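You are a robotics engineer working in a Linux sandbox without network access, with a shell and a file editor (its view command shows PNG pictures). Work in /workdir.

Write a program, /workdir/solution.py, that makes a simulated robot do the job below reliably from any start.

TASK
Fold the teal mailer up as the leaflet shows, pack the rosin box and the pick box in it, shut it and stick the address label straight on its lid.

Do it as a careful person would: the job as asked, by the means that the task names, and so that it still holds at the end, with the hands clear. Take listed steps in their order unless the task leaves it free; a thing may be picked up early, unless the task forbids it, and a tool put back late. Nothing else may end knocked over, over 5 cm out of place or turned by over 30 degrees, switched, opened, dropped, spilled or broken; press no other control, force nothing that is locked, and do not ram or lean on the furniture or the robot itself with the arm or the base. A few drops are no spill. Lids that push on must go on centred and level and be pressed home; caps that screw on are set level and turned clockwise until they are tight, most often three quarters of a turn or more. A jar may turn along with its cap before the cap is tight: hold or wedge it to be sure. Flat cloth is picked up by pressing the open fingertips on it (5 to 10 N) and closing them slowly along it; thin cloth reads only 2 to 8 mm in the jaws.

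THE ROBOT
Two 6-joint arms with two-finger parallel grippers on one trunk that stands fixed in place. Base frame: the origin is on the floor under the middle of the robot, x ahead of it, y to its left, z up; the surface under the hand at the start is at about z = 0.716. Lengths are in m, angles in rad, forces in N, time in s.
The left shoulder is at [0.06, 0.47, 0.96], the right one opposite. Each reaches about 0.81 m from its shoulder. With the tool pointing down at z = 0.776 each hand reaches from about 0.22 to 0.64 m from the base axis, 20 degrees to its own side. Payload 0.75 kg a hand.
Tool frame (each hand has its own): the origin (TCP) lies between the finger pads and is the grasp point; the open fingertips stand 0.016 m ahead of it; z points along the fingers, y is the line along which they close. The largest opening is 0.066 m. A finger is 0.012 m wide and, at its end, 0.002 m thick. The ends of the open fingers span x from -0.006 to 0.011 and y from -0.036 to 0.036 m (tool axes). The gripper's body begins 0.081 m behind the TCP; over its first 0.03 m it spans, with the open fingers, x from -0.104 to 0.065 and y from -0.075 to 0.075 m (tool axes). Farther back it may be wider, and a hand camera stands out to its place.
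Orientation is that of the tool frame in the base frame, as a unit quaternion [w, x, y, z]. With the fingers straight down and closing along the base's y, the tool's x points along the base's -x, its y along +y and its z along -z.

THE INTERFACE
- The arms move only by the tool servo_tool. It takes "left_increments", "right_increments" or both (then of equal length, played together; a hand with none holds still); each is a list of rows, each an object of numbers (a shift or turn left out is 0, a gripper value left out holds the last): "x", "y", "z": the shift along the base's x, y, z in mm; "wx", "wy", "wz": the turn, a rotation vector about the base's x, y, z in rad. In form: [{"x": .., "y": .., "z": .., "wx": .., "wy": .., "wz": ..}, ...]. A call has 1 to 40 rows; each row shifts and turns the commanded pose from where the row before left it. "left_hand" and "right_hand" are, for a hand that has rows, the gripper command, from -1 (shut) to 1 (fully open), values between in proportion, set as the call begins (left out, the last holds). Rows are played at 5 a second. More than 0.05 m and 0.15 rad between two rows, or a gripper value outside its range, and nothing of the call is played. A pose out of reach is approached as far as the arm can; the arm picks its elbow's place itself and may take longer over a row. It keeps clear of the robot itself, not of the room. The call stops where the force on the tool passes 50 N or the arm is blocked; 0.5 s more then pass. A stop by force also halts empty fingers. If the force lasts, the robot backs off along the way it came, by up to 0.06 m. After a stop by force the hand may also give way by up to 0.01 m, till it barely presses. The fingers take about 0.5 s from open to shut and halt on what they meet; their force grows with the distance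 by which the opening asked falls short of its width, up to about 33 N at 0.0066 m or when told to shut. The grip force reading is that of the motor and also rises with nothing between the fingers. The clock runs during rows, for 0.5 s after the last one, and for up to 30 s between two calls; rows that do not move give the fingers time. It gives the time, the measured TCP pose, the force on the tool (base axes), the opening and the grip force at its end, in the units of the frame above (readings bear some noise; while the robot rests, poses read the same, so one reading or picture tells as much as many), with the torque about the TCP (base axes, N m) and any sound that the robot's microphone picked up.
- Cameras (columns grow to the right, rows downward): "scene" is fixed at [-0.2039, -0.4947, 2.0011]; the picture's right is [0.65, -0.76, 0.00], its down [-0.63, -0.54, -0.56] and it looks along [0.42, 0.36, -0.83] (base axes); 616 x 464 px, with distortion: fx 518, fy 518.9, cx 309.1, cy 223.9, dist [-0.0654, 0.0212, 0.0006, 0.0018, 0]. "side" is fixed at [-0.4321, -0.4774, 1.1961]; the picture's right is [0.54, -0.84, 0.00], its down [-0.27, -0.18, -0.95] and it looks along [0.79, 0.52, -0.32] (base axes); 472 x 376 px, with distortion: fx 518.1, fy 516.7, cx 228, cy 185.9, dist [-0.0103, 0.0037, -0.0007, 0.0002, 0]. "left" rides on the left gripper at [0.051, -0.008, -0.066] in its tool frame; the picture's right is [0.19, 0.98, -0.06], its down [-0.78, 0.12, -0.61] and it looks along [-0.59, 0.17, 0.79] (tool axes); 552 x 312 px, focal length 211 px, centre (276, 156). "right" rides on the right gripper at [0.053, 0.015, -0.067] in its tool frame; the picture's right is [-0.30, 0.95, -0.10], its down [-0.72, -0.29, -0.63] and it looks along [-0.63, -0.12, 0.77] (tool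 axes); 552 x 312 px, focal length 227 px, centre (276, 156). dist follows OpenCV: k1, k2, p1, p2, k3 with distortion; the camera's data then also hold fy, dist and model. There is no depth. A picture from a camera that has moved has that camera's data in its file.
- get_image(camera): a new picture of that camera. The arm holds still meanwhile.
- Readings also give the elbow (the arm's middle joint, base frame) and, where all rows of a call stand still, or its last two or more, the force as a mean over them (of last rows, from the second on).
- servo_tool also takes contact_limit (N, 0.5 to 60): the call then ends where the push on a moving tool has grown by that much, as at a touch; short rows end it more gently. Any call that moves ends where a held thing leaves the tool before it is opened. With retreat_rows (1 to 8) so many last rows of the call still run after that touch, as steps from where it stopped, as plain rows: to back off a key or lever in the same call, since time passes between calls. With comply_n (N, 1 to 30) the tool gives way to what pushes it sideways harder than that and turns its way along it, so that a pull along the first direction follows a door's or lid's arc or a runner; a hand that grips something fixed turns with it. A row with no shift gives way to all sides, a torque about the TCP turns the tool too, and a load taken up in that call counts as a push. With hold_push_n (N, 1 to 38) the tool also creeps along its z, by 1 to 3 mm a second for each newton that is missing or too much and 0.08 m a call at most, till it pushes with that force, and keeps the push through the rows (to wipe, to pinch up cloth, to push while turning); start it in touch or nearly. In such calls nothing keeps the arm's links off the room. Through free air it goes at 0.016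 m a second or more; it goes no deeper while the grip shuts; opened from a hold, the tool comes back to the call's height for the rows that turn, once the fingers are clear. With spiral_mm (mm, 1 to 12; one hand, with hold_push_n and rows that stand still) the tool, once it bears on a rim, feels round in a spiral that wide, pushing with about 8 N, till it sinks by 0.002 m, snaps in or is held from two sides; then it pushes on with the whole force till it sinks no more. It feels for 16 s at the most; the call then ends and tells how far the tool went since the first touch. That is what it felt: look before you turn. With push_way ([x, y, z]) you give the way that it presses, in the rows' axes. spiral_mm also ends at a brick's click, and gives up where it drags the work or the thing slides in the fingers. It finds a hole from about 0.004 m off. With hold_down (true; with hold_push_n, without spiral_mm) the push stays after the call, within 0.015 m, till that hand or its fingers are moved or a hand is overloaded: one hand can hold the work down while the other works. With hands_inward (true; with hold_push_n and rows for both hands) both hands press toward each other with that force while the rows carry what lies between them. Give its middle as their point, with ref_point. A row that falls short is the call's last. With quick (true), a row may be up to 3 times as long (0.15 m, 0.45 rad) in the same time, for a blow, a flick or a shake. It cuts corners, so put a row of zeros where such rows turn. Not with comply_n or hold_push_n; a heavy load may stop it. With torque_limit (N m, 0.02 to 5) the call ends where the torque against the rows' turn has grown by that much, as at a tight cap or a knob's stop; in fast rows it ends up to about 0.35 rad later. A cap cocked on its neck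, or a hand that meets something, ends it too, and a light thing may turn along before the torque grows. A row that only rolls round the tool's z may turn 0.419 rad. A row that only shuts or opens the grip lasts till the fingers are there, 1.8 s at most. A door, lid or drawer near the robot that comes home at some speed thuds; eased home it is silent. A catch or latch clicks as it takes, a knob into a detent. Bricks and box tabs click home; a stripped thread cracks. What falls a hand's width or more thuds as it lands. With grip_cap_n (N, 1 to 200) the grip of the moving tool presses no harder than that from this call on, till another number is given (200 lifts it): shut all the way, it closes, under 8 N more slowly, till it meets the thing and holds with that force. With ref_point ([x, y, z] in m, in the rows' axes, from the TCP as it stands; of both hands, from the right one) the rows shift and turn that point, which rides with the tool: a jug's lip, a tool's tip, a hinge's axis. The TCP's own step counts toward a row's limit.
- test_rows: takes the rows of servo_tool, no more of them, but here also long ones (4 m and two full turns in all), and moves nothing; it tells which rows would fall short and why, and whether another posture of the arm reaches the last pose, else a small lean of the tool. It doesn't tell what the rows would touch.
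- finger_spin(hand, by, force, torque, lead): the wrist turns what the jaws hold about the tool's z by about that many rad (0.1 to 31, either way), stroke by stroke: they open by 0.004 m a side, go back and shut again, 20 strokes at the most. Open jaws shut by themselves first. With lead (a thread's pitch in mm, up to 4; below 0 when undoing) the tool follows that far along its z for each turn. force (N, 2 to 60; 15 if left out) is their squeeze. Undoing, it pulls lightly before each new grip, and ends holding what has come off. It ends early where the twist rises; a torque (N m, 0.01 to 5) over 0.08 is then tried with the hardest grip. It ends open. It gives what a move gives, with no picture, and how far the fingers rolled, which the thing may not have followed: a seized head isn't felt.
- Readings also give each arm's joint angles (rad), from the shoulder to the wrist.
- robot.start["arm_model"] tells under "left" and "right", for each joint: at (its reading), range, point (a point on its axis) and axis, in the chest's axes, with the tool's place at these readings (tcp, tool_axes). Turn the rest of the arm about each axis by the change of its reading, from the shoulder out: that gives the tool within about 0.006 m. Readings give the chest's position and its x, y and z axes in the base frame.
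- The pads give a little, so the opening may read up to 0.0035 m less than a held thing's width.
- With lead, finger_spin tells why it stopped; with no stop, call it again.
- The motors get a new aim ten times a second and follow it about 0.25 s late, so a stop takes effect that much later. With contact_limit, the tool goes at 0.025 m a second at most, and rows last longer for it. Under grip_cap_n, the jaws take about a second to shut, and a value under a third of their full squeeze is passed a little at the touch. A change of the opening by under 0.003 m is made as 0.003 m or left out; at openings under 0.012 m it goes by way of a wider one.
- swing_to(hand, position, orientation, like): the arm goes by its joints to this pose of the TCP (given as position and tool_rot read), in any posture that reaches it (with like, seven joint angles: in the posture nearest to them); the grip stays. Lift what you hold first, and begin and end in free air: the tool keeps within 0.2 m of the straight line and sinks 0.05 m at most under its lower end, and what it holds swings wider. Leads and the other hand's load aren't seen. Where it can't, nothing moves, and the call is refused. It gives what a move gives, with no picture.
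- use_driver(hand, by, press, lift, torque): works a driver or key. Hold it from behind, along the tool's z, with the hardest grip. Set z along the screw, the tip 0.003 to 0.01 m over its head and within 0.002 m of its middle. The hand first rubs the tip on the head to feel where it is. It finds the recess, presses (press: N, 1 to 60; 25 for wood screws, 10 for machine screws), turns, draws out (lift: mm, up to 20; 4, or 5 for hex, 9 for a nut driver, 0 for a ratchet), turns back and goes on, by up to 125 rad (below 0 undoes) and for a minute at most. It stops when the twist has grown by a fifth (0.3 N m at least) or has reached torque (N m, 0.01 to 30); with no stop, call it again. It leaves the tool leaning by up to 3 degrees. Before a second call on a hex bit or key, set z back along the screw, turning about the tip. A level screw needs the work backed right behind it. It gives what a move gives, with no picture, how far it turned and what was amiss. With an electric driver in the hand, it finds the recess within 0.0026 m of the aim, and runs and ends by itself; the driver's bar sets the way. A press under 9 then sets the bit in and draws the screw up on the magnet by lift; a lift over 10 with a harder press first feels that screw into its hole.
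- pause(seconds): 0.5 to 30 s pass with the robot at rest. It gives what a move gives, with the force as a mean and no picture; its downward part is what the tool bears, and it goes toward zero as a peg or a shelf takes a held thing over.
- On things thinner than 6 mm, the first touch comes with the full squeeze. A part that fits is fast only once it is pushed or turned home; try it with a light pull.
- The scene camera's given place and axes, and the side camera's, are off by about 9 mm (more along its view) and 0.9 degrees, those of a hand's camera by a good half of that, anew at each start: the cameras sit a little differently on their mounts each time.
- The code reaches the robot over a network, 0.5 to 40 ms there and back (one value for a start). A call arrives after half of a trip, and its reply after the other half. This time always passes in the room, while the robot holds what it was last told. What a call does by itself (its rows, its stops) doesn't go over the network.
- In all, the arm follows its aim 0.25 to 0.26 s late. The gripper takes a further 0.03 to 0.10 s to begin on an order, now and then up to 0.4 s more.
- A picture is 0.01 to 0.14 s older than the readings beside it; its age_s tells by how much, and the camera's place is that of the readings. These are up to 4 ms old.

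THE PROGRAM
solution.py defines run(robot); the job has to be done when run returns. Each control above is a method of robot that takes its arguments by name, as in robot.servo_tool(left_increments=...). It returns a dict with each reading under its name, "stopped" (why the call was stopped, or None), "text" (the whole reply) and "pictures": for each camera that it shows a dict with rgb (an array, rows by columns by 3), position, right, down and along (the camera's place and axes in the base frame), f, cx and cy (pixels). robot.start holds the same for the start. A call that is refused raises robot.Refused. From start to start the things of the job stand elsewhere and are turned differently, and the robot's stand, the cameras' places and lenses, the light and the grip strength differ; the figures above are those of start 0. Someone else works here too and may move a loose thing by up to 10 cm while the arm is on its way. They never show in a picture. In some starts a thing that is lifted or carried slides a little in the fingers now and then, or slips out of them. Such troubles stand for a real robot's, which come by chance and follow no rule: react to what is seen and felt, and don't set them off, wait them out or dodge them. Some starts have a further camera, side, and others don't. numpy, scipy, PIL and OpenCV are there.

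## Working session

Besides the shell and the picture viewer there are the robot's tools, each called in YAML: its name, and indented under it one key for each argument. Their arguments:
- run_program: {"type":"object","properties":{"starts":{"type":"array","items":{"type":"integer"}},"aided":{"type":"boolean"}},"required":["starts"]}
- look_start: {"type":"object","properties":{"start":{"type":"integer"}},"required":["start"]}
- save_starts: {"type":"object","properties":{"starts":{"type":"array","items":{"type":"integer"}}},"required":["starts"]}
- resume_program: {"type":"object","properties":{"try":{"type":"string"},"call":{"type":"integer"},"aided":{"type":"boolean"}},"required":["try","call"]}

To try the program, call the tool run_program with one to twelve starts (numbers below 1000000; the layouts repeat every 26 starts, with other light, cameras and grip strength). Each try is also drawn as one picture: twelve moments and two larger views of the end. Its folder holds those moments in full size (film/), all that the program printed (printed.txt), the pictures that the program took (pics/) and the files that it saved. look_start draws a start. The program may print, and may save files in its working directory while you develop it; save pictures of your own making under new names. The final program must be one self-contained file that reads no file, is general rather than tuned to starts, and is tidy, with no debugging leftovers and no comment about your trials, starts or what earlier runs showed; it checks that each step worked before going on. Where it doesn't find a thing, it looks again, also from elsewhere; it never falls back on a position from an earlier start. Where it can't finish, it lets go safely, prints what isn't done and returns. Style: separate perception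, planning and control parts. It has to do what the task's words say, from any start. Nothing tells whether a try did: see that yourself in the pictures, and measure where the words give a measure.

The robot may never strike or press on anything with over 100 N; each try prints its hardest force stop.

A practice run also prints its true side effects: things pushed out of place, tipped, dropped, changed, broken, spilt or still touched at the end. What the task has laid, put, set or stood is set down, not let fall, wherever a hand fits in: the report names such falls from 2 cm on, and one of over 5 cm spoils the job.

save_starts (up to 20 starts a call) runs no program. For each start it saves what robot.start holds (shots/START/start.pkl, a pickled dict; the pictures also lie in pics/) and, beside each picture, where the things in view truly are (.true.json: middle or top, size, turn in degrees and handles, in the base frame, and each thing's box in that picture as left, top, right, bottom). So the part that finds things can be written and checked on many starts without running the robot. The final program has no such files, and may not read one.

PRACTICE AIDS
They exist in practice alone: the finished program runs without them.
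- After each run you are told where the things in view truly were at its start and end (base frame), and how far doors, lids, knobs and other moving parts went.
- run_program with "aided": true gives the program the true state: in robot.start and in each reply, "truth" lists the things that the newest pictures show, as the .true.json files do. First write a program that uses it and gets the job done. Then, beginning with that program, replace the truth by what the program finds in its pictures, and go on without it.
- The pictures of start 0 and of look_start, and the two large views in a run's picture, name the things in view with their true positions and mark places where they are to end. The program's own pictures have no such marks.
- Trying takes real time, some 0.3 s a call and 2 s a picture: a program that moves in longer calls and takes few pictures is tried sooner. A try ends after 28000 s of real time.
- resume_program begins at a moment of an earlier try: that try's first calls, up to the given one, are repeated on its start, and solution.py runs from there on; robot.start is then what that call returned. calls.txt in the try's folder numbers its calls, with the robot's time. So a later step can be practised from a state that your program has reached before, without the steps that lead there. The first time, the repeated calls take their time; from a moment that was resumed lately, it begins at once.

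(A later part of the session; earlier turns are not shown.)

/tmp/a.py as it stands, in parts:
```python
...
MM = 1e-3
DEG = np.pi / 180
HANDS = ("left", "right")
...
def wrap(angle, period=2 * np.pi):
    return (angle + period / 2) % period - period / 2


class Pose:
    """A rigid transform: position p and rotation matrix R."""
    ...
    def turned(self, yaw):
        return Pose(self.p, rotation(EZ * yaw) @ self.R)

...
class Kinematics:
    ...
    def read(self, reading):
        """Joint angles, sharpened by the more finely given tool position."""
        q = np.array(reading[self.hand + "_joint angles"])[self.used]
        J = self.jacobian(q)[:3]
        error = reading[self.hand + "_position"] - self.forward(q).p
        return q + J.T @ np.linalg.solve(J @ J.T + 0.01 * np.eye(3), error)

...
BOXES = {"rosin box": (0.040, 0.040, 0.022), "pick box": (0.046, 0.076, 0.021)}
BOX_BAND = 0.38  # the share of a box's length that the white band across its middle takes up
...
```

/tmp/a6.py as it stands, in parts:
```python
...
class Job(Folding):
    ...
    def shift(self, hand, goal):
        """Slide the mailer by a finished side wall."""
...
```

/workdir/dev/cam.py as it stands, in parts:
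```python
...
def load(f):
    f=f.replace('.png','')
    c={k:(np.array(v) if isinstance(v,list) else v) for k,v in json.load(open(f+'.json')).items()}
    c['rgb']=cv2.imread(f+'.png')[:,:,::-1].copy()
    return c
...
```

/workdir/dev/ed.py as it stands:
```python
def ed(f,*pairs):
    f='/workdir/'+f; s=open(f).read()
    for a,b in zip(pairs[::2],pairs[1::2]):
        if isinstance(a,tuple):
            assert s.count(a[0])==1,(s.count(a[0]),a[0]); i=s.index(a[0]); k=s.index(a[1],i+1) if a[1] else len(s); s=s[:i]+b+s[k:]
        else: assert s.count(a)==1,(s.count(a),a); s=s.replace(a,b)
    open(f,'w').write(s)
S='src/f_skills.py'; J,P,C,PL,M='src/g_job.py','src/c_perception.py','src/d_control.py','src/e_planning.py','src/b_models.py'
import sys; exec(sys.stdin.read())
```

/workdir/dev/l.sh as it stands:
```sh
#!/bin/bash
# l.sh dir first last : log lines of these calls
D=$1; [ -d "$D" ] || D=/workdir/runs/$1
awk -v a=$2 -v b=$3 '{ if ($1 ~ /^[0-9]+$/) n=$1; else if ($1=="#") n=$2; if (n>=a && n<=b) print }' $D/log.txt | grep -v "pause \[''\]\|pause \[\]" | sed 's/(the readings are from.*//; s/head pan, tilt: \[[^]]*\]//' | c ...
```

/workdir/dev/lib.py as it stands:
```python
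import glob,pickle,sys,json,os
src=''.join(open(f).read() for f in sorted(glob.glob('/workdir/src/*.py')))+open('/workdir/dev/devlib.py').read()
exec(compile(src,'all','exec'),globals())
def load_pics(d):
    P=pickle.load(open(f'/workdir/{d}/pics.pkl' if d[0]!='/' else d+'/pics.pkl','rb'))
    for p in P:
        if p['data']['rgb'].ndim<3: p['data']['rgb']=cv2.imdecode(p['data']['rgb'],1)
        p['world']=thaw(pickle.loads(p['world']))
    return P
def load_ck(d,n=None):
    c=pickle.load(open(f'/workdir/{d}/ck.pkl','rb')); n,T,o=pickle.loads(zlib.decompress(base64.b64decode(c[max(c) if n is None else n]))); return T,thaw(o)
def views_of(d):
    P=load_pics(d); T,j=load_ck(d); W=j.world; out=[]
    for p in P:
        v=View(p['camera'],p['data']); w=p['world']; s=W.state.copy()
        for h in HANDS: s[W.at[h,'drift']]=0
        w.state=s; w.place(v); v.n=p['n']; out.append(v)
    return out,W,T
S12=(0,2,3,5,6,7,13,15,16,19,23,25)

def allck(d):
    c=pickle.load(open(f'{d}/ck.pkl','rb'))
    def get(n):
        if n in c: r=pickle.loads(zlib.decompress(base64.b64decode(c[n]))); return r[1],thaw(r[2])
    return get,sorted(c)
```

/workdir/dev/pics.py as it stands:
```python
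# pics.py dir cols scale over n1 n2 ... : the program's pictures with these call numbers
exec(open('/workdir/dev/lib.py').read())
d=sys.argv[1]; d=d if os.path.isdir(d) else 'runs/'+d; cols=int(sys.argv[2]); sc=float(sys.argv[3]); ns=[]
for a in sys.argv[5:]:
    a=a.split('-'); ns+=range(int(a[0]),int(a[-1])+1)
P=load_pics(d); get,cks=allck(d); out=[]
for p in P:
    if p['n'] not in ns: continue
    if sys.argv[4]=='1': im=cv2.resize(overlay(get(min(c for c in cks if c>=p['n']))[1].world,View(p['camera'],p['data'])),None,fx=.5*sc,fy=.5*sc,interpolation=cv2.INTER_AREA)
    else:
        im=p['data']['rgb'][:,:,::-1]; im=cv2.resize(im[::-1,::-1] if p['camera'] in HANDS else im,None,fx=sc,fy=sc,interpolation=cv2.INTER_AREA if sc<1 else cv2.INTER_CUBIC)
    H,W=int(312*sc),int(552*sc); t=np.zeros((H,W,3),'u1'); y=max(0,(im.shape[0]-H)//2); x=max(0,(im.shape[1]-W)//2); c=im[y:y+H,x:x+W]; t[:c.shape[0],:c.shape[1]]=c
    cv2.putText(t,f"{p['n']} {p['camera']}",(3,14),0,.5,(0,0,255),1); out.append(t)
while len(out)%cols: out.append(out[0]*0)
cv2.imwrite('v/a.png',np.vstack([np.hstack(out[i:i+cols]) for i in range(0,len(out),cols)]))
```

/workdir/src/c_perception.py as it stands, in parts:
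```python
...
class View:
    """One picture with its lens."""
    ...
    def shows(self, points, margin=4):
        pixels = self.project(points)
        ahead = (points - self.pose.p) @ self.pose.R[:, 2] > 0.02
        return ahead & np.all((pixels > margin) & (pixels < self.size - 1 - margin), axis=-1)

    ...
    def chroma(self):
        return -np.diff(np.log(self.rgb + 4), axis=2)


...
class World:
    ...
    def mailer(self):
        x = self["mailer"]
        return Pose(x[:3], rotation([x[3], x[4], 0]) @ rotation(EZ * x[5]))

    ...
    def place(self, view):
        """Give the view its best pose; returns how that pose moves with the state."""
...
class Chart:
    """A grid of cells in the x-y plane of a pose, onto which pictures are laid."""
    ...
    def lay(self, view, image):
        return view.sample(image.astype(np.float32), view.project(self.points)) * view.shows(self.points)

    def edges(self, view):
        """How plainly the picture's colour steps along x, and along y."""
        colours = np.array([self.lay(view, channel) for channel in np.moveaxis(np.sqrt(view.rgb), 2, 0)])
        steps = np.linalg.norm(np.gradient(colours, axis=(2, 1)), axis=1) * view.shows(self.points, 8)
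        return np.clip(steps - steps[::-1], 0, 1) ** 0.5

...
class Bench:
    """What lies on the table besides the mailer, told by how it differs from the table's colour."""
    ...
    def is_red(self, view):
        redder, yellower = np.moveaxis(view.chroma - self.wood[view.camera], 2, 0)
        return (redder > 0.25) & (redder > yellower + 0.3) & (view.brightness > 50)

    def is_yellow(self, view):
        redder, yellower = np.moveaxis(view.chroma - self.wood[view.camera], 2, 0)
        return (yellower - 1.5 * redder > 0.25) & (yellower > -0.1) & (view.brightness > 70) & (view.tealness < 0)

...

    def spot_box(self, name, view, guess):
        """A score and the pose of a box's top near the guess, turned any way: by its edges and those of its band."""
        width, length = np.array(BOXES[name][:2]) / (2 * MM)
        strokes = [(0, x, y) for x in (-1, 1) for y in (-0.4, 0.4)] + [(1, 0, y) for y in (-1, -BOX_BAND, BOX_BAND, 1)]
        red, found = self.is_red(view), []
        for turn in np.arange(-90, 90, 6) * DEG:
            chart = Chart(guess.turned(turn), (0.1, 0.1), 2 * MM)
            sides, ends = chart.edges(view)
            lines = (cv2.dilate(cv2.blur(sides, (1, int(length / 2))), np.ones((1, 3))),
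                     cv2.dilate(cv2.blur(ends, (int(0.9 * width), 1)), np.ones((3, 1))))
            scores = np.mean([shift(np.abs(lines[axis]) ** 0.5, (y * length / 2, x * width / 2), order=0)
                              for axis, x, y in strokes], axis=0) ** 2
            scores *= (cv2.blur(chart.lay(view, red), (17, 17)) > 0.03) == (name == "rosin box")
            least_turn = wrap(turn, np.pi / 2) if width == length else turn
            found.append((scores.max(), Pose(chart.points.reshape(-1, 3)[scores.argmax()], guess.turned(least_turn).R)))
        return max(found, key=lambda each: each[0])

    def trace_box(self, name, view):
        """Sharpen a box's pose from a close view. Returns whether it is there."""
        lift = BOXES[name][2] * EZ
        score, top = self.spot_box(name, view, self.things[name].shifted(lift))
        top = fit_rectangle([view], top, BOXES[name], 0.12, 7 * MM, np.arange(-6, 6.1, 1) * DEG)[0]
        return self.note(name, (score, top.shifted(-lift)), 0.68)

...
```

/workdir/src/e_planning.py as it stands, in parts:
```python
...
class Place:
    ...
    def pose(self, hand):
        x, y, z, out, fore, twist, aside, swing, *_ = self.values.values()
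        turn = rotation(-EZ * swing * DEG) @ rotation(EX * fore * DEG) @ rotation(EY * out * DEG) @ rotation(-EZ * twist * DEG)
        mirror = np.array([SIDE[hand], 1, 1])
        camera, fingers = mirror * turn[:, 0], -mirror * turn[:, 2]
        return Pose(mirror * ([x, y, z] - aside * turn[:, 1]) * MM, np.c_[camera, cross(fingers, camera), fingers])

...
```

```bash
cd /workdir && CUT=220 dev/l.sh 105_start78 370 425 | head -80
```

```text
370 R 93,-2,28 e-2,0,2 F-10,3,16 w17.4 | RT=72 RI=108
371 R 93,-2,25 F-6,2,20 w18.1 | RT=80 RI=101 heard: click, click
372 R 93,-3,28 e-2,0,-2 | M403,17,720/-92/tilt1
373 R 90,-3,29 e1,0,-3 w39.8 | LT=95 LI=85 RI=100 M403,17,718/-92
374 R 131,-21,116 e1,-1,-4 |
375 R 227,-72,145 e2,0,-5 w65.8 | back=89
376 L -132,-27,97 e0,0,-2 |
377 L -225,-72,147 e0,0,-3 w65.9 |
  see 941/1036 937/1037 err 3,-2/0.1
# 381 pack left pick box
# 381 take_box left pick box
382 L -354,32,123 |
  note pick box 0.87 456,371/65 err 8,-6,-7/0
384 L -358,38,48 | P504,440,726/-118
  note pick box 0.60 505,431/53 err 1,-9,-7/-8
TROUBLE 385 the pick box is not where it was < take_box pack
# 385 recover
386 L -352,50,133 | P504,440,726/-119
387 L -282,-118,259 |
388 R 243,-88,229 |
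389 R 318,-96,260 |
  see 1007/1121 998/1121 998/1121 err 3,-2/-0.1
# 393 look_around
394 L -182,-72,209 |
396 L -333,-78,210 |
398 L -482,-105,210 |
400 L -281,-116,260 |
401 R 215,-60,210 e-2,-1,0 |
403 R 366,-53,210 |
405 R 517,-68,209 |
407 R 318,-95,260 |
  note feeder 0.83 295,-417/-100 err 7,1,3/2
  note pick box 0.57 506,440/60 err 2,0,-7/-1
  note rosin box 0.43 346,356/30 err -1,-9,-8/-9
410 L -225,-73,151 |
411 R 224,-73,149 |
  see 914/1069 902/1049 err 3,-2/0.1
TROUBLE 415 the pick box is not in the mailer < inspect recover
# 415 pack left pick box
# 415 take_box left pick box
416 L -427,86,124 |
  note pick box 0.88 513,435/61 err 9,-5,-7/0
418 L -423,94,50 |
  note pick box 0.76 530,426/60 err 26,-14,-7/-1
420 L -415,109,32 |
  note pick box 0.57 535,422/62 err 31,-18,-7/1
TROUBLE 421 the pick box is not where it was < take_box pack
# 421 recover
422 R 239,-85,232 |
423 R 317,-96,262 |
424 L -409,121,116 |
425 L -281,-116,260 |
  see 1023/1136 1000/1122 1000/1122 err 3,-2/-0.0
```

```bash
cd /workdir && CUT=160 dev/l.sh 105_start78 446 560 | grep -v "^[0-9]* [LR] .*|$" | head -80; python3 dev/pics.py 105_start78 3 0.8 0 383 385 417 419 421 457 503 555
```

```text
  see 930/1083 916/1062 err 3,-2/0.1
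TROUBLE 451 the pick box is not in the mailer < inspect recover
# 451 pack left pick box
# 451 take_box left pick box
  note pick box 0.88 512,434/61 err 8,-6,-7/0
  note pick box 0.76 530,425/63 err 26,-15,-7/2
  note pick box 0.58 534,423/62 err 30,-17,-7/1
TROUBLE 457 the pick box is not where it was < take_box pack
# 457 recover
  see 1023/1139 1013/1129 1013/1129 err 3,-2/-0.1
# 465 look_around
  note feeder 0.85 295,-417/-100 err 7,1,3/2
  note pick box 0.57 506,440/60 err 2,0,-7/-1
  note rosin box 0.43 346,356/30 err -1,-9,-8/-9
  see 933/1087 924/1067 err 3,-2/0.0
TROUBLE 487 the pick box is not in the mailer < inspect recover
  plan L385,20/-90 L L R L L R R L L
# 487 drag 385,20/-90
490 L -89,6,43 R 76,12,45 | LT=94 LI=86 M381,23,718/-90
491 L -153,41,105 R 152,41,106 | back=90 LT=93 M381,22,718/-90
  see 974/1109 953/1077 err 3,-2/0.6
# 497 pack left pick box
# 497 take_box left pick box
  note pick box 0.87 511,435/62 err 7,-5,-7/1
  note pick box 0.76 531,426/63 err 27,-14,-7/2
  note pick box 0.58 535,423/62 err 31,-17,-7/1
TROUBLE 503 the pick box is not where it was < take_box pack
# 503 recover
  see 1004/1168 971/1116 971/1116 err 3,-2/0.5
# 511 look_around
  note feeder 0.85 295,-418/-104 err 7,0,3/-2
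  note pick box 0.56 506,440/60 err 2,0,-7/-1
  note rosin box 0.43 346,356/30 err -1,-9,-8/-9
  see 969/1094 941/1054 err 3,-2/0.6
TROUBLE 533 the pick box is not in the mailer < inspect recover
# 533 pack left pick box
# 533 take_box left pick box
  note pick box 0.86 511,435/62 err 7,-5,-7/1
  note pick box 0.81 514,435/62 err 10,-5,-7/1
  note pick box 0.75 528,427/62 err 24,-13,-7/1
542 L -405,150,3 e0,2,0 w45.8 | P505,441,726/-118
543 L -405,147,34 | P502,441,758/-118/t1
544 L -216,0,44 | P404,240,768/91
  see 743/856 697/812 err 3,-2/0.6
548 L -151,-6,84 | P400,175,808/91
549 L 26,1,83 | M393,15,722/-97/tilt5 P408,-2,807/91
# 549 put_box left 385,-7/-89
551 L 26,-1,10 e-1,-2,2 | front=89 M397,12,719/-95/tilt1 P406,-1,739/91/t14
552 L 26,-1,10 e-1,-2,1 w54.7 | M396,13,718/-94 P406,-1,729/89
553 L 27,1,83 | P406,0,729/89
  note pick box 0.66 387,-4/-93 err -19,-4,-5/-2
TROUBLE 555 the pick box is not in the mailer < see_packed pack
EXC Trouble('the pick box is not in the mailer') work>do_next_step>perform>g>pack>see_packed>check
   raise Trouble(complaint)
```

View /workdir/v/a.png

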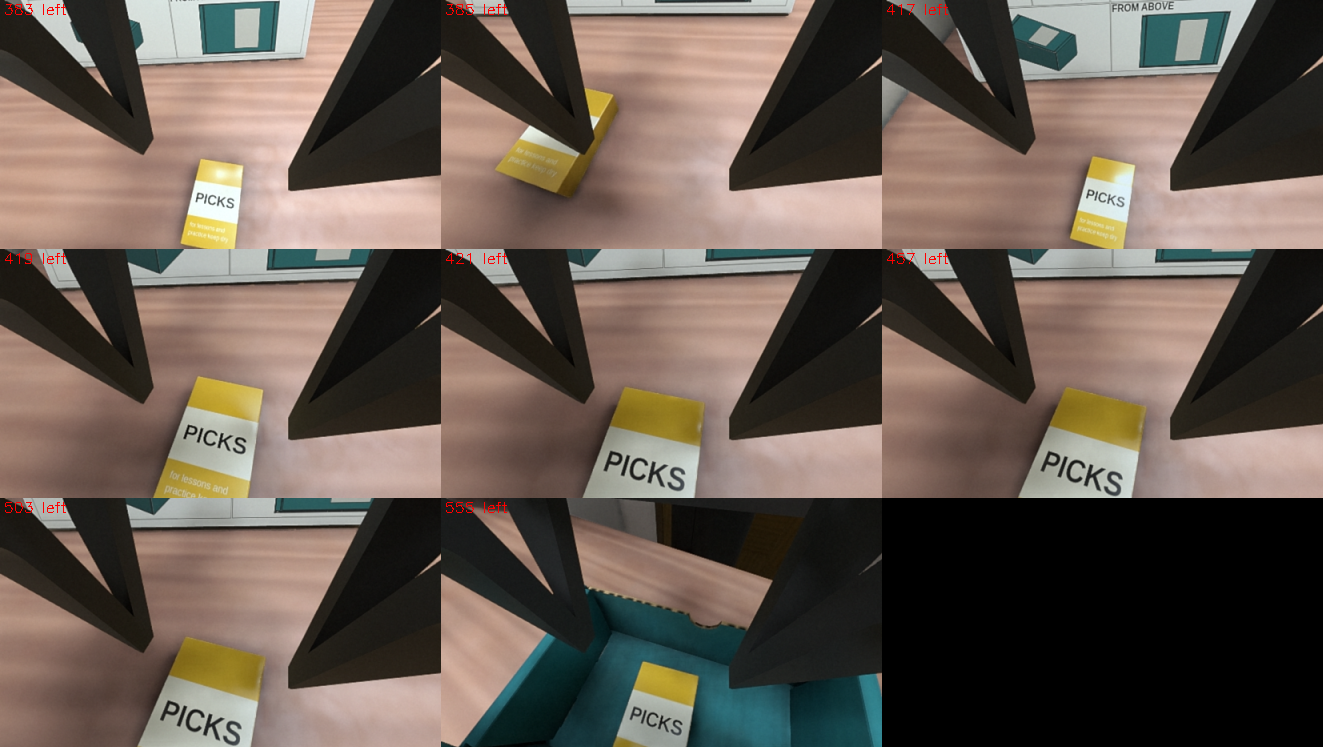

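```bash
cd /workdir && ls runs/*/pics.pkl | wc -l; ls runs/*/pics.pkl | tail -50 | tr '\n' ' '; df -h /workdir | tail -1; cat dev/devlib.py; ls dev
```

```text
140
runs/083_start31/pics.pkl runs/084_start31/pics.pkl runs/085_start28/pics.pkl runs/087_start45/pics.pkl runs/088_start45/pics.pkl runs/091_start50/pics.pkl runs/092_start50/pics.pkl runs/093_start50/pics.pkl runs/094_start50/pics.pkl runs/095_start50/pics.pkl runs/096_start50/pics.pkl runs/097_start32/pics.pkl runs/098_start54/pics.pkl runs/099_start54/pics.pkl runs/100_start101/pics.pkl runs/100_start52/pics.pkl runs/100_start54/pics.pkl runs/100_start62/pics.pkl runs/101_start101/pics.pkl runs/101_start32/pics.pkl runs/101_start54/pics.pkl runs/101_start55/pics.pkl runs/101_start56/pics.pkl runs/101_start57/pics.pkl runs/101_start61/pics.pkl runs/101_start66/pics.pkl runs/101_start72/pics.pkl runs/101_start97/pics.pkl runs/102_start97/pics.pkl runs/103_start123/pics.pkl runs/103_start127/pics.pkl runs/103_start58/pics.pkl runs/103_start59/pics.pkl runs/103_start63/pics.pkl runs/103_start64/pics.pkl runs/103_start65/pics.pkl runs/103_start68/pics.pkl runs/103_start77/pics.pkl runs/103_start88/pics.pkl runs/104_start97/pics.pkl runs/105_start114/pics.pkl runs/105_start153/pics.pkl runs/105_start78/pics.pkl runs/105_start79/pics.pkl runs/105_start80/pics.pkl runs/105_start81/pics.pkl runs/105_start86/pics.pkl runs/105_start93/pics.pkl runs/105_start95/pics.pkl runs/105_start96/pics.pkl /dev/vda        252G   14G   68G  18% /
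# ---------------------------------------------------------------- development only
import pickle, base64, zlib, traceback, time
np.set_printoptions(linewidth=200, suppress=True)
TN={'front':'front wall','back':'back wall','lid':'lid','tuck':'tuck flap'}
for _s in HANDS: TN.update({f'{_s} front ear':f'{_s} front ear',f'{_s} back ear':f'{_s} back ear',f'{_s} outer':f'{_s} outer wall',f'{_s} top':f'{_s} wall top',f'{_s} inner':f'{_s} inner wall',f'{_s} wing':f'{_s} lid wing'})
SHORT={n:''.join(w[0] for w in n.split()).upper() if ' ' in n else n for n in TN}
iv=lambda v:','.join(str(int(round(x))) for x in v)
class Spy:
    def __init__(s,robot):
        s.robot=robot; s.start=robot.start; s.Refused=robot.Refused; s.n=0; s.f=open('log.txt','w'); s.T={}; s.world=None; s.pics=[]; s.take(robot.start); s.goal={}; s.old=[]; s.wid={}
    def p(s,*a): print(*a,file=s.f,flush=True)
    def take(s,r):
        for t in r.get('truth') or []: s.T[t['name']]=t
        s.fresh={t['name'] for t in r.get('truth') or []}
    def state(s):
        m=s.T.get('teal mailer')
        if not m: return ''
        return ' '.join(f"{SHORT[n]}={s.T['teal mailer '+t]['now']:.0f}"+('' if 'teal mailer '+t in s.fresh else '?') for n,t in TN.items() if abs(s.T.get('teal mailer '+t,{}).get('now',0))>0.6)+f" M{','.join(str(round(v*1e3)) for v in m['centre'])}/{m['yaw']:.0f}"+(f"/tilt{m['tilt']}" if m['tilt'] else '')+('' if 'teal mailer' in s.fresh else '?')+''.join(f" {k[0].upper()}{iv(np.array(t['centre'])*1e3)}/{t['yaw']:.0f}"+(f"/t{t['tilt']:.0f}" if t.get('tilt') else '') for k,t in s.T.items() if k in('rosin box','pick box','address label'))
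    def servo_tool(s,**kw):
        r=s.robot.servo_tool(**kw); s.n+=1; s.take(r); s.last=kw; s.r=r
        return r
    def after(s):
        r=s.r; w=s.world; o=f'{s.n} '
        for h in HANDS:
            if h+'_increments' in s.last:
                t=w.mailer.inverse()*w.tip(h); o+=f"{h[0].upper()} {iv(t.p*1e3)} "
                e=w.mailer.R.T@(w.tip(h).p-s.goal[h].p)*1e3 if h in s.goal else np.zeros(3); F=w.mailer.R.T@r[h+'_contact_force']
                o+=(f"e{iv(e)} " if np.linalg.norm(e)>2 else '')+(f"F{iv(F)} " if np.linalg.norm(F)>15 else '')+(f"w{r[h+'_width']*1e3:.1f} " if abs(r[h+'_width']-s.wid.get(h,9))>4e-4 else ''); s.wid[h]=r[h+'_width']
        ex=[l for l in r['text'].split('\n') if not l.startswith(('left_','right_','t:','chest','stops so')) and 'allow' not in l]
        st=s.state().split(); old=getattr(s,'old',[]); s.old=st; s.p(' '.join(o.split()).replace('[ ','[').replace(' ]',']').replace('. ',' ').replace('.]',']'),'|',*[v for v in st if v.rstrip('?') not in [o.rstrip('?') for o in old]],*[e[:130] for e in ex if len(e)>2])
    def get_image(s,camera):
        r=s.robot.get_image(camera=camera); s.n+=1; s.take(r); s.lastpic=r['pictures'][camera]
        if s.world is not None: s.pics.append(dict(n=s.n,camera=camera,data={**r['pictures'][camera],'rgb':cv2.imencode('.png',r['pictures'][camera]['rgb'])[1]},world=pickle.dumps(freeze(s.world)),truth=dict(s.T)))
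        return r
    def __getattr__(s,k):
        def f(**kw):
            r=getattr(s.robot,k)(**kw); s.n+=1; s.take(r); s.p(s.n,k,[l for l in r['text'].split('\n') if not l.startswith(('left_','right_','t:','chest'))]); return r
        return f
def freeze(o):
    if isinstance(o,Spy): return ('@spy',)
    if type(o).__name__ in globals() and isinstance(globals()[type(o).__name__],type) and hasattr(o,'__dict__'): return ('@',type(o).__name__,id(o),{k:freeze(v) for k,v in o.__dict__.items()})
    if isinstance(o,dict): return {k:freeze(v) for k,v in o.items() if k not in('pictures',)}
    if type(o) in(list,tuple): return type(o)(freeze(v) for v in o)
    return o
def thaw(o,spy=None,memo=None):
    memo={} if memo is None else memo
    if isinstance(o,tuple) and len(o) and isinstance(o[0],str) and o[0]=='@spy': return spy
    if isinstance(o,tuple) and len(o) and isinstance(o[0],str) and o[0]=='@':
        if o[2] not in memo:
            c=globals()[o[1]]; x=memo[o[2]]=c.__new__(c); x.__dict__.update({k:thaw(v,spy,memo) for k,v in o[3].items()})
        return memo[o[2]]
    if isinstance(o,dict): return {k:thaw(v,spy,memo) for k,v in o.items()}
    if type(o) in(list,tuple): return type(o)(thaw(v,spy,memo) for v in o)
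    return o
def overlay(world,view,raw=None):
    im=np.ascontiguousarray((view.rgb if raw is None else raw)[:,:,::-1]).astype('u1'); im=cv2.resize(im,None,fx=2,fy=2,interpolation=cv2.INTER_CUBIC); world.place(view)
    poses=panel_poses(world.mailer,world.creases)
    for n,pn in PANELS.items():
        P=poses[n](pn.outline)
        for a,b in zip(P,np.roll(P,-1,0)):
            Q=a+np.linspace(0,1,max(2,int(np.linalg.norm(b-a)/0.004)))[:,None]*(b-a)
            for u in view.project(Q[view.shows(Q,0)]): cv2.circle(im,tuple((u*2+.5).round().astype(int).tolist()),1,(255,255,255),-1)
    if hasattr(view,'matches'):
        for u,n,o,f in zip(*view.matches[:4]): cv2.circle(im,tuple(((u+n*o*f)*2+.5).round().astype(int).tolist()),2,(0,255,0) if f and abs(o)<1.2 else (0,0,255),-1)
    return im[::-1,::-1] if view.camera in HANDS else im
def instrument(spy):
    call,move,see,find=Arms._call,Arms.move,World.see_mailer,World.find_mailer; seen=[]
    def _call(self,**kw):
        r=call(self,**kw); spy.world=self.world; spy.after(); return r
    def _move(self,paths,*a,**kw):
        autock(self)
        spy.goal={h:p if isinstance(p,Pose) else list(p)[-1] for h,p in paths.items()}; return move(self,paths,*a,**kw)
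    def tell(self,*a):
        m=spy.T.get('teal mailer'); tr=lambda n:spy.T.get('teal mailer '+TN[n],{}).get('now',0)
        spy.p('  see',*a,*([f"err {iv((self.mailer.p-m['centre'])[:2]*1e3)}/{self.mailer.yaw/DEG-m['yaw']:.1f}",*[f'{SHORT[n]}{v/DEG-tr(n):+.0f}' for n,v in self.creases.items() if abs(v/DEG-tr(n))>(12 if n[-3:] in('ear','top','ner') else 4)]] if m else [pp(self.mailer)]))
    def _see(self,view,*a,**kw):
        r=see(self,view,*a,**kw)
        if seen: seen.append(r)
        elif view.camera in HANDS: tell(self,view.camera[:2],f'{r[0]}/{r[1]}')
        return r
    def _find(self,views,guesses):
        seen[:]=[0]; r=find(self,views,guesses); t=np.reshape(seen[1:],(-1,len(views),2)).sum(1); seen[:]=[]; tell(self,*[f'{a}/{b}' for a,b in t]); return r
    World.find_mailer=_find
    jp=Arms.joint_path
    def _jp(self,hand,*a,**kw):
        q=jp(self,hand,*a,**kw)
        if q is not None and (q[:,4].min()<.25 or self.world.arms[hand].slack(q)<.06): spy.p('   tight',hand,'j5',q[:,4].min().round(2),'slack',self.world.arms[hand].slack(q).round(2))
        return q
    Arms.joint_path=_jp; grip=Arms.grip
    def _grip(self,*a,**kw): autock(self); return grip(self,*a,**kw)
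    Arms._call,Arms.move,World.see_mailer,Arms.grip=_call,_move,_see,_grip
def checkpoint(name,obj):
    open(f'ck_{name}.txt','w').write(f'{SPY.n}\n'+base64.b64encode(zlib.compress(pickle.dumps((SPY.n,SPY.T,freeze(obj))))).decode()); SPY.p('CHECKPOINT',name,SPY.n)
CK={}
def autock(a):
    SPY.a=a; CK[SPY.n]=base64.b64encode(zlib.compress(pickle.dumps((SPY.n,SPY.T,freeze(getattr(SPY,'job',None) if 'job' in SPY.__dict__ else a))),1)).decode()
def restore():
    SPY.n,T,o=pickle.loads(zlib.decompress(base64.b64decode(STATE))); SPY.T={**T,**SPY.T}; return thaw(o,SPY)
def snap(*cams):
    for c in cams:
        im=SPY.get_image(camera=c)['pictures'][c]['rgb'][:,:,::-1]; cv2.imwrite(f's{SPY.n:03d}_{c}.jpg',im[::-1,::-1] if c in HANDS else im,[1,95])
    SPY.p(SPY.n,'snap',*cams,'|',SPY.state())
def run(robot):
    global SPY
    SPY=Spy(robot); instrument(SPY)
    try: main(SPY)
    except Exception as e:
        tb=traceback.extract_tb(e.__traceback__)[2:]; SPY.p('EXC',repr(e),'>'.join(t.name for t in tb)); SPY.p('  ',*[t.line[:150] for t in tb if t.name not in('go','fly','_move','move','_rows','settle','reach')][-1:])
        t=e.__traceback__
        while t.tb_next: t=t.tb_next
        q=t.tb_frame.f_locals.get('path')
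        if isinstance(q,np.ndarray): SPY.p('  q',q.min(0).round(2),q.max(0).round(2))
    finally:
        pickle.dump(SPY.pics,open('pics.pkl','wb'))
        if 'a' in SPY.__dict__: autock(SPY.a)
        pickle.dump(CK,open('ck.pkl','wb'))
an1.py
an2.py
an3.py
an4.py
an5.py
an6.py
an7.py
b.sh
bench.pkl
boxlib.py
build.sh
c.py
cam.py
common.py
creep.py
devlib.py
drags.py
dry.py
e0.py
e1.py
e2.py
e3.py
e4.py
e5.py
e6.py
e7.py
e8.py
e9.py
ed.py
f.sh
fit0.py
ft.py
g.sh
geo.py
hh.py
hinge.py
ik.py
kin.py
l.sh
lab.py
lab.sh
lab2.py
lay.py
lay2.py
lg.py
lib.py
maps.pkl
maps.py
mkbox.py
mont.py
obs.pkl
ortho.py
pics.py
pinch.py
plans.py
rect.py
s.sh
s0.sh
show.sh
sim.py
starts.py
sum.sh
tbench.py
tbox.py
tfeed.py
tforce.py
thold.py
thyp.py
tpinch.py
tplan.py
tq.py
tstand.py
tsurvey.py
v.sh
x.sh
xlib.py
```

```bash
cd /workdir && cat dev/mkbox.py dev/boxlib.py; head -c 1500 dev/tbox.py; ls -la /tmp/*.pkl; grep -n "BOX_BAND\|^BOXES" src/*.py; sed -n 1,75p src/c_perception.py
```

```text
exec(open('/workdir/dev/lib.py').read())
out=[]
for d in sorted(glob.glob('runs/058*')+glob.glob('runs/059*')+glob.glob('runs/063*')+glob.glob('runs/075*')+sum([glob.glob('runs/'+a+'*') for a in sys.argv[1:]],[])):
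    try: P=load_pics(d); T,j=load_ck(d)
    except Exception as e: print(d,repr(e)); continue
    k=0
    for p in P:
        if p['camera'] not in HANDS or p['n']<45: continue
        v=View(p['camera'],p['data']); p['world'].place(v); tip=p['world'].tip(p['camera'])
        for name in BOXES:
            t=p['truth'].get(name)
            if t and np.linalg.norm(tip.p[:2]-t['centre'][:2])<.045 and tip.p[2]-t['centre'][2]<.135 and tip.R[2,2]<-.95:
                out.append(dict(d=d,n=p['n'],camera=p['camera'],data=p['data'],pose=(v.pose.p,v.pose.R),name=name,t=t,table=j.world.table,wood=j.bench.wood,h=tip.p[2]-j.world.table)); k+=1
    print(d[5:],k,end='; ')
pickle.dump(out,open('/tmp/box.pkl','wb'))
print(len(out)); print(out[0]['t'])
exec(open('/workdir/dev/lib.py').read())
D=pickle.load(open('/tmp/box.pkl','rb'))
def mk(s):
    v=View(s['camera'],s['data']); v.pose=Pose(*s['pose']); B=Bench.__new__(Bench); B.wood=s['wood']; B.things={}
    t=s['t']; return v,B,Pose([*t['centre'][:2],t['foot_top_z'][0]]).turned(t['yaw']*DEG)
exec(open('/workdir/dev/lib.py').read())
def groups(P):
    g=[]
    for p in P:
        if g and p['n']!=g[-1]['n']+1: yield g; g=[]
        g.append(p)
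    yield g
def V(p):
    v=View(p['camera'],p['data']); p['world'].place(v); return v
for d in sys.argv[1:]:
    P=load_pics(d); T,j=load_ck(d); B=j.bench; L=open(d+'/log.txt').read(); seen=set()
    def res(name,vs,T):
        s,p=B.match_box(name,vs); e=np.linalg.norm((p.p-T[name]['centre'])[:2])*1e3
        return f'{s*100:.0f}'+('' if e<22 else f'!{e:.0f}' if e<125 else 'X')
    for m in re.finditer(r'# (\d+) look_around',L):
        ps=[p for p in P if int(m[1])<p['n']<=int(m[1])+14+len(j.world.fixed)]; T=ps[-1]['truth']; key=tuple(np.round([T[n]['centre'] for n in BOXES],2).ravel())
        if key in seen: continue
        seen.add(key); vs=[V(p) for p in ps]
        for name in BOXES: print(d[-10:],m[1],name[0],res(name,vs,T),'|',*[res(name,[v],T) for v in vs if v.camera in HANDS])
    G=[g for g in groups(P) if len(g)==len(j.world.fixed)+2 and g[0]['n']>50][::3]
    for name in BOXES: print('    parked',name[0],*[res(name,[V(p) for p in g],g[-1]['truth']) for g in G])
-rw-r--r-- 1 agent agent 33358320 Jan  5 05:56 /tmp/bench.pkl
-rw-r--r-- 1 agent agent     9524 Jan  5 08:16 /tmp/h1.pkl
-rw-r--r-- 1 agent agent     9734 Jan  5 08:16 /tmp/h2.pkl
src/b_models.py:184:BOXES = {"rosin box": (0.040, 0.040, 0.022), "pick box": (0.046, 0.076, 0.021)}
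src/b_models.py:185:BOX_BAND = 0.38  # the share of a box's length that the white band across its middle takes up
src/c_perception.py:571:        top, band = rectangle(size), rectangle(size) * [1, BOX_BAND, 1]
src/c_perception.py:591:        strokes = [(0, x, y) for x in (-1, 1) for y in (-0.4, 0.4)] + [(1, 0, y) for y in (-1, -BOX_BAND, BOX_BAND, 1)]
# ======================================================================================
# Perception
# ======================================================================================

class View:
    """One picture with its lens."""

    def __init__(self, camera, data):
        self.camera = camera
        self.rgb = cv2.GaussianBlur(np.asarray(data["rgb"], np.float32), (0, 0), 0.7)
        self.focal = np.array([data["f"], data.get("fy", data["f"])], float)
        self.centre = np.array([data["cx"], data["cy"]], float)
        if "dist" in data:
            lens = np.array([[self.focal[0], 0, self.centre[0]], [0, self.focal[1], self.centre[1]], [0, 0, 1]])
            self.rgb = cv2.undistort(self.rgb, lens, np.asarray(data["dist"], float))
        u, _, vt = np.linalg.svd(np.c_[data["right"], data["down"], data["along"]])
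        self.stated = Pose(data["position"], u @ vt)
        self.pose = self.stated
        self.size = np.array(self.rgb.shape[1::-1])

    def project(self, points):
        local = (points - self.pose.p) @ self.pose.R
        return self.centre + self.focal * local[..., :2] / np.maximum(local[..., 2:], 1e-3)

    def rays(self, pixels):
        flat = (np.asarray(pixels, float) - self.centre) / self.focal
        return np.concatenate([flat, np.ones_like(flat[..., :1])], axis=-1) @ self.pose.R.T

    def on_level(self, pixels, height):
        rays = self.rays(pixels)
        return self.pose.p + rays * (height - self.pose.p[2]) / np.minimum(rays[..., 2:], -1e-3)

    def shows(self, points, margin=4):
        pixels = self.project(points)
        ahead = (points - self.pose.p) @ self.pose.R[:, 2] > 0.02
        return ahead & np.all((pixels > margin) & (pixels < self.size - 1 - margin), axis=-1)

    def across(self, points, tangents, outwards):
        """Pixels of edge points, the edges' outward normals there, and pixels per metre along these."""
        pixels = self.project(points)
        along = unit(self.project(points + 1e-4 * tangents) - pixels)
        normals = np.c_[along[:, 1], -along[:, 0]]
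        normals *= np.where(np.sum((self.project(points + 1e-4 * outwards) - pixels) * normals, 1) < 0, -1, 1)[:, None]
        slopes = np.stack([np.sum((self.project(points + 1e-5 * e) - pixels) * normals, 1) / 1e-5
                           for e in (EX, EY, EZ)], axis=1)
        return pixels, normals, slopes

    def silhouette(self, outlines):
        """A mask, at half the picture's size, of these convex outlines."""
        mask = np.zeros(self.rgb[::2, ::2].shape[:2], np.uint8)
        for corners in outlines:
            depth = (corners - self.pose.p) @ self.pose.R[:, 2] - 0.01
            if depth.min() < 0:
                after, beyond = np.roll(corners, -1, axis=0), np.roll(depth, -1)
                cuts = corners + (after - corners) * (depth / (depth - beyond + 1e-12))[:, None]
                corners = np.vstack([corners[depth > 0], cuts[depth * beyond < 0]])
            if len(corners):
                cv2.fillConvexPoly(mask, cv2.convexHull((8 * self.project(corners)).astype(np.int32)), 1, shift=4)
        return mask

    @staticmethod
    def sample(image, pixels):
        return map_coordinates(image, [pixels[..., 1], pixels[..., 0]], order=1, mode="nearest")

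    @cached_property
    def brightness(self):
        return self.rgb.max(axis=2)

    @cached_property
    def teal_excess(self):
        return self.rgb @ np.float32([-1, 0.65, 0.35])

    @cached_property
    def tealness(self):
        return self.teal_excess / (self.teal_excess + 2 * self.rgb[..., 0] + 30)
```

```bash
cd /workdir && cat > dev/mkbox.py <<'E'
exec(open('/workdir/dev/lib.py').read())
out=[]
for d in sorted(sum([glob.glob('runs/'+a+'*') for a in sys.argv[1:]],[])):
    try: P=load_pics(d); T,j=load_ck(d)
    except Exception as e: continue
    k=0
    for p in P:
        if p['camera'] not in HANDS or p['n']<45: continue
        tip=p['world'].tip(p['camera'])
        for name in BOXES:
            t=p['truth'].get(name)
            if t and np.linalg.norm(tip.p[:2]-t['centre'][:2])<.12 and tip.p[2]-t['centre'][2]<.135 and tip.R[2,2]<-.97:
                v=View(p['camera'],p['data']); p['world'].place(v)
                out.append(dict(d=d,n=p['n'],camera=p['camera'],data={**p['data'],'rgb':cv2.imencode('.jpg',p['data']['rgb'],[1,97])[1]},pose=(v.pose.p,v.pose.R),name=name,t=t,table=j.world.table,wood=j.bench.wood,h=tip.p[2]-j.world.table,tip=tip.p,off=np.linalg.norm(tip.p[:2]-t['centre'][:2]),inm=np.linalg.norm(p['world'].mailer.p[:2]-t['centre'][:2])<.07)); k+=1
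    print(d[5:],k,end='; ',flush=True)
pickle.dump(out,open('dev/box.pkl','wb'))
print(len(out)); print(out[0]['t'])
E
python3 dev/mkbox.py 097 100 101 103 105; ls -la dev/box.pkl; grep -n "^BOX_GRIP\|^BOX_LIFT" src/*.py; sed -n 75,100p src/c_perception.py
```

```text
100_start101 8; 100_start52 9; 100_start54 9; 100_start62 12; 101_start101 36; 101_start32 11; 101_start54 29; 101_start55 29; 101_start56 27; 101_start57 26; 101_start61 23; 101_start66 26; 101_start72 20; 101_start97 21; 103_start123 27; 103_start127 35; 103_start58 24; 103_start59 28; 103_start63 24; 103_start64 30; 103_start65 18; 103_start68 27; 103_start77 30; 103_start88 29; 105_start114 26; 105_start153 28; 105_start78 26; 105_start79 32; 105_start80 33; 105_start81 9; 105_start86 27; 105_start93 30; 105_start95 23; 105_start96 27; 819
{'name': 'rosin box', 'centre': [0.415, 0.316, 0.736], 'size': [0.041, 0.041, 0.021], 'yaw': -117.0, 'tilt': 0, 'foot_top_z': [0.725, 0.747]}
-rw-r--r-- 1 agent agent 47940317 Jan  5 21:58 dev/box.pkl
src/e_planning.py:174:BOX_GRIP = Place(0, 0, 7, fore=10, twist=-90)
src/e_planning.py:175:BOX_LIFT = 32
        return self.teal_excess / (self.teal_excess + 2 * self.rgb[..., 0] + 30)

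    @cached_property
    def teal_votes(self):
        """1 where the card shows, -1 where the table or the like does, 0 where the dark robot may hide either."""
        return (self.tealness > 0.12).astype(np.float32) - ((self.tealness < -0.03) & (self.brightness > 80))

    @cached_property
    def teal_shares(self):
        beside_deck = self.silhouette([rectangle(DECK) + DECK[2] * EZ]) == 0
        return beside_deck * self.teal_votes[::2, ::2] / (np.sum(self.teal_votes > 0) / 4 + 500)

    @cached_property
    def chroma(self):
        return -np.diff(np.log(self.rgb + 4), axis=2)


def find_steps(view, pixels, normals, reach, signal, inside, outside):
    """Along each normal, the offset at which the signal drops from an inside to an outside pixel."""
    offsets = np.arange(-np.ceil(reach.max()) - 3, np.ceil(reach.max()) + 3.1, 0.5)
    lines = pixels[:, None] + offsets[None, :, None] * normals[:, None]
    drop = -gaussian_filter1d(view.sample(signal, lines), 1.5, axis=1, order=1)
    fits = np.roll(view.sample(inside.astype(np.float32), lines) > 0.5, 6, axis=1)
    fits &= np.roll(view.sample(outside.astype(np.float32), lines) > 0.5, -6, axis=1)
    fits &= (np.abs(offsets) <= reach[:, None]) & np.all((lines > 2) & (lines < view.size - 3), axis=2)
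    fits &= (drop >= np.roll(drop, 1, axis=1)) & (drop >= np.roll(drop, -1, axis=1)) & (drop > 0.5)
```

```bash
cd /workdir && cat > dev/tspot.py <<'E'
exec(open('/workdir/dev/lib.py').read())
D=pickle.load(open('dev/box.pkl','rb'))
from multiprocessing import Pool
def one(s):
    v=View(s['camera'],{**s['data'],'rgb':cv2.imdecode(s['data']['rgb'],1)}); v.pose=Pose(*s['pose']); B=Bench.__new__(Bench); B.wood=s['wood']
    t=s['t']; z=s['table']+(.003 if s['inm'] else 0); B.things={s['name']:Pose([*s['tip'][:2],z]).turned(t['yaw']*DEG)}; r=[]
    B.note=lambda n,f,l:r.extend(f)
    B.trace_box(s['name'],v); return r[0],np.linalg.norm(r[1].p[:2]-t['centre'][:2])*1e3,abs(wrap(r[1].yaw/DEG-t['yaw'],90))
if len(sys.argv)>1: exec(open(sys.argv[1]).read())
D=[s for s in D if s['off']<.09 and s['h']>.02 and (not s['inm'] or s['off']<.025 and s['h']>.07 and s['n']==min(q['n'] for q in D if q['inm'] and q['d']==s['d'] and q['name']==s['name']))]
with Pool(2) as p: R=np.array(p.map(one,D))
near=np.array([s['off']<.035 for s in D]); print(len(D),near.sum(),'score pct',np.percentile(R[near,0],[0,1,5,50]).round(2),'err',np.percentile(R[near,1],[50,90,99,100]).round())
for s,r in zip(D,R):
    if r[1]>16 or r[0]<.72 or r[2]>6: print(s['d'][5:],s['n'],s['name'][0],'in' if s['inm'] else '',f"h{s['h']*1e3:.0f} off{s['off']*1e3:.0f}: {r[0]:.2f} err {r[1]:.0f}/{r[2]:.0f}")
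E
time python3 dev/tspot.py
```

```text
464 437 score pct [0.55 0.74 0.87 0.96] err [ 3.  6. 29. 36.]
101_start32 59 p  h51 off85: 0.43 err 159/6
101_start56 57 r  h125 off90: 0.00 err 193/6
101_start57 76 r  h52 off86: 0.41 err 50/6
103_start123 438 r  h51 off76: 0.36 err 40/6
103_start58 432 r  h126 off89: 0.72 err 9/2
103_start58 434 r  h51 off85: 0.59 err 10/1
103_start58 436 r  h34 off85: 0.52 err 43/7
103_start59 63 p  h52 off57: 0.58 err 31/1
103_start59 473 r  h52 off82: 0.56 err 10/0
103_start59 475 r  h35 off82: 0.59 err 24/31
103_start77 224 p  h34 off89: 0.59 err 42/1
103_start77 450 r  h35 off83: 0.70 err 10/0
103_start88 394 r  h124 off85: 0.32 err 33/42
103_start88 396 r  h50 off79: 0.35 err 32/36
103_start88 398 r  h33 off79: 0.36 err 43/36
105_start78 61 p  h34 off11: 0.74 err 27/1
105_start78 385 p  h49 off84: 0.65 err 8/0
105_start78 419 p  h51 off12: 0.77 err 29/1
105_start78 421 p  h33 off29: 0.55 err 36/0
105_start78 455 p  h51 off12: 0.76 err 30/2
105_start78 457 p  h33 off30: 0.57 err 34/1
105_start78 501 p  h51 off10: 0.78 err 30/2
105_start78 503 p  h34 off30: 0.57 err 35/1
105_start78 539 p  h33 off11: 0.77 err 26/0
105_start78 555 p in h86 off21: 0.66 err 19/1
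real	0m57.429s
user	1m50.497s
sys	0m1.058s
```

```bash
cd /workdir && python3 dev/ed.py <<'E'
ed(P,'''        red, found = self.is_red(view), []
''','''        colour, found = self.is_red(view) if name == "rosin box" else self.is_yellow(view), []
''','''            scores *= (cv2.blur(chart.lay(view, red), (17, 17)) > 0.03) == (name == "rosin box")
''','''            coloured = chart.lay(view, colour)
            scores *= (cv2.blur(coloured, (17, int(0.85 * length))) > 0.03) * (1 - cv2.blur(coloured, (13, 3)) ** 2 / 2)
''')
E
sed -i 's/if r\[1\]>16 or r\[0\]<.72 or r\[2\]>6/if (r[1]>16 or r[0]<.72 or r[2]>6) and (s["off"]<.05 or r[0]>.6)/' dev/tspot.py; python3 dev/tspot.py
```

```text
464 437 score pct [0.   0.48 0.67 0.95] err [  3.   7.  23. 132.]
101_start57 57 p  h126 off2: 0.67 err 3/0
101_start57 59 p  h51 off5: 0.62 err 3/1
101_start57 61 p  h32 off3: 0.56 err 57/19
101_start57 413 p  h126 off2: 0.49 err 2/1
101_start57 415 p  h51 off3: 0.59 err 24/2
101_start57 417 p  h34 off4: 0.67 err 3/0
101_start57 433 p in h88 off4: 0.51 err 3/0
101_start97 408 p  h51 off5: 0.71 err 3/0
103_start58 432 r  h126 off89: 0.71 err 9/3
103_start59 61 p  h126 off5: 0.48 err 18/12
103_start59 91 p  h127 off9: 0.00 err 132/6
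103_start59 471 p  h126 off1: 0.62 err 22/4
103_start68 66 p  h49 off3: 0.57 err 2/0
103_start68 68 p  h34 off2: 0.65 err 3/0
103_start68 425 p  h125 off3: 0.48 err 1/1
103_start68 427 p  h52 off1: 0.65 err 0/1
103_start68 429 p  h34 off1: 0.70 err 1/1
103_start68 445 p in h87 off1: 0.61 err 31/3
103_start77 450 r  h35 off83: 0.70 err 10/0
105_start78 61 p  h34 off11: 0.69 err 16/0
105_start78 385 p  h49 off84: 0.65 err 8/0
105_start78 419 p  h51 off12: 0.62 err 11/1
105_start78 421 p  h33 off29: 0.46 err 11/1
105_start78 455 p  h51 off12: 0.65 err 12/0
105_start78 457 p  h33 off30: 0.46 err 8/0
105_start78 501 p  h51 off10: 0.67 err 12/0
105_start78 503 p  h34 off30: 0.47 err 58/3
105_start78 537 p  h49 off7: 0.68 err 11/1
105_start78 539 p  h33 off11: 0.62 err 10/1
105_start78 555 p in h86 off21: 0.53 err 5/0
```

```bash
cd /workdir && python3 dev/ed.py <<'E'
ed(P,('    def spot_box(','    def trace_box('),'''    def spot_box(self, name, view, guess):
        """A score and the pose of a box's top near the guess, turned any way: by its edges and those of its paler band."""
        width, length = np.array(BOXES[name][:2]) / (2 * MM)
        strokes = [(0, x, y) for x in (-1, 1) for y in (-0.4, 0.4)] + [(1, 0, y) for y in (-1, -BOX_BAND, BOX_BAND, 1)]
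        red, warmth, found = self.is_red(view), view.chroma.sum(axis=2), []
        for turn in np.arange(-90, 90, 6) * DEG:
            chart = Chart(guess.turned(turn), (0.1, 0.1), 2 * MM)
            sides, ends = chart.edges(view) + 0.25 * ~view.shows(chart.points, 8)
            lines = (cv2.dilate(cv2.blur(sides, (1, int(length / 2))), np.ones((1, 3))),
                     cv2.dilate(cv2.blur(ends, (int(0.9 * width), 1)), np.ones((3, 1))))
            scores = np.mean([shift(np.abs(lines[axis]) ** 0.5, (y * length / 2, x * width / 2), order=0)
                              for axis, x, y in strokes], axis=0) ** 2
            scores *= (cv2.blur(chart.lay(view, red), (17, 17)) > 0.03) == (name == "rosin box")
            band = cv2.blur(chart.lay(view, warmth), (13, 3))
            paler = band < np.maximum(*[shift(band, (end * 0.35 * length, 0), order=0) for end in (1, -1)])
            scores *= np.where(paler, 1, 0.6)
            least_turn = wrap(turn, np.pi / 2) if width == length else turn
            found.append((scores.max(), Pose(chart.points.reshape(-1, 3)[scores.argmax()], guess.turned(least_turn).R)))
        return max(found, key=lambda each: each[0])

''')
E
python3 dev/tspot.py
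```

```text
464 437 score pct [0.64 0.81 0.87 0.96] err [ 3.  6. 11. 16.]
103_start58 434 r  h51 off85: 0.68 err 10/1
103_start58 436 r  h34 off85: 0.63 err 10/4
103_start59 63 p  h52 off57: 0.65 err 6/1
103_start59 473 r  h52 off82: 0.68 err 3/1
103_start59 475 r  h35 off82: 0.62 err 12/0
105_start78 385 p  h49 off84: 0.65 err 8/0
105_start78 421 p  h33 off29: 0.64 err 9/1
105_start78 457 p  h33 off30: 0.65 err 8/0
105_start78 503 p  h34 off30: 0.65 err 8/0
105_start78 555 p in h86 off21: 0.69 err 5/1
```

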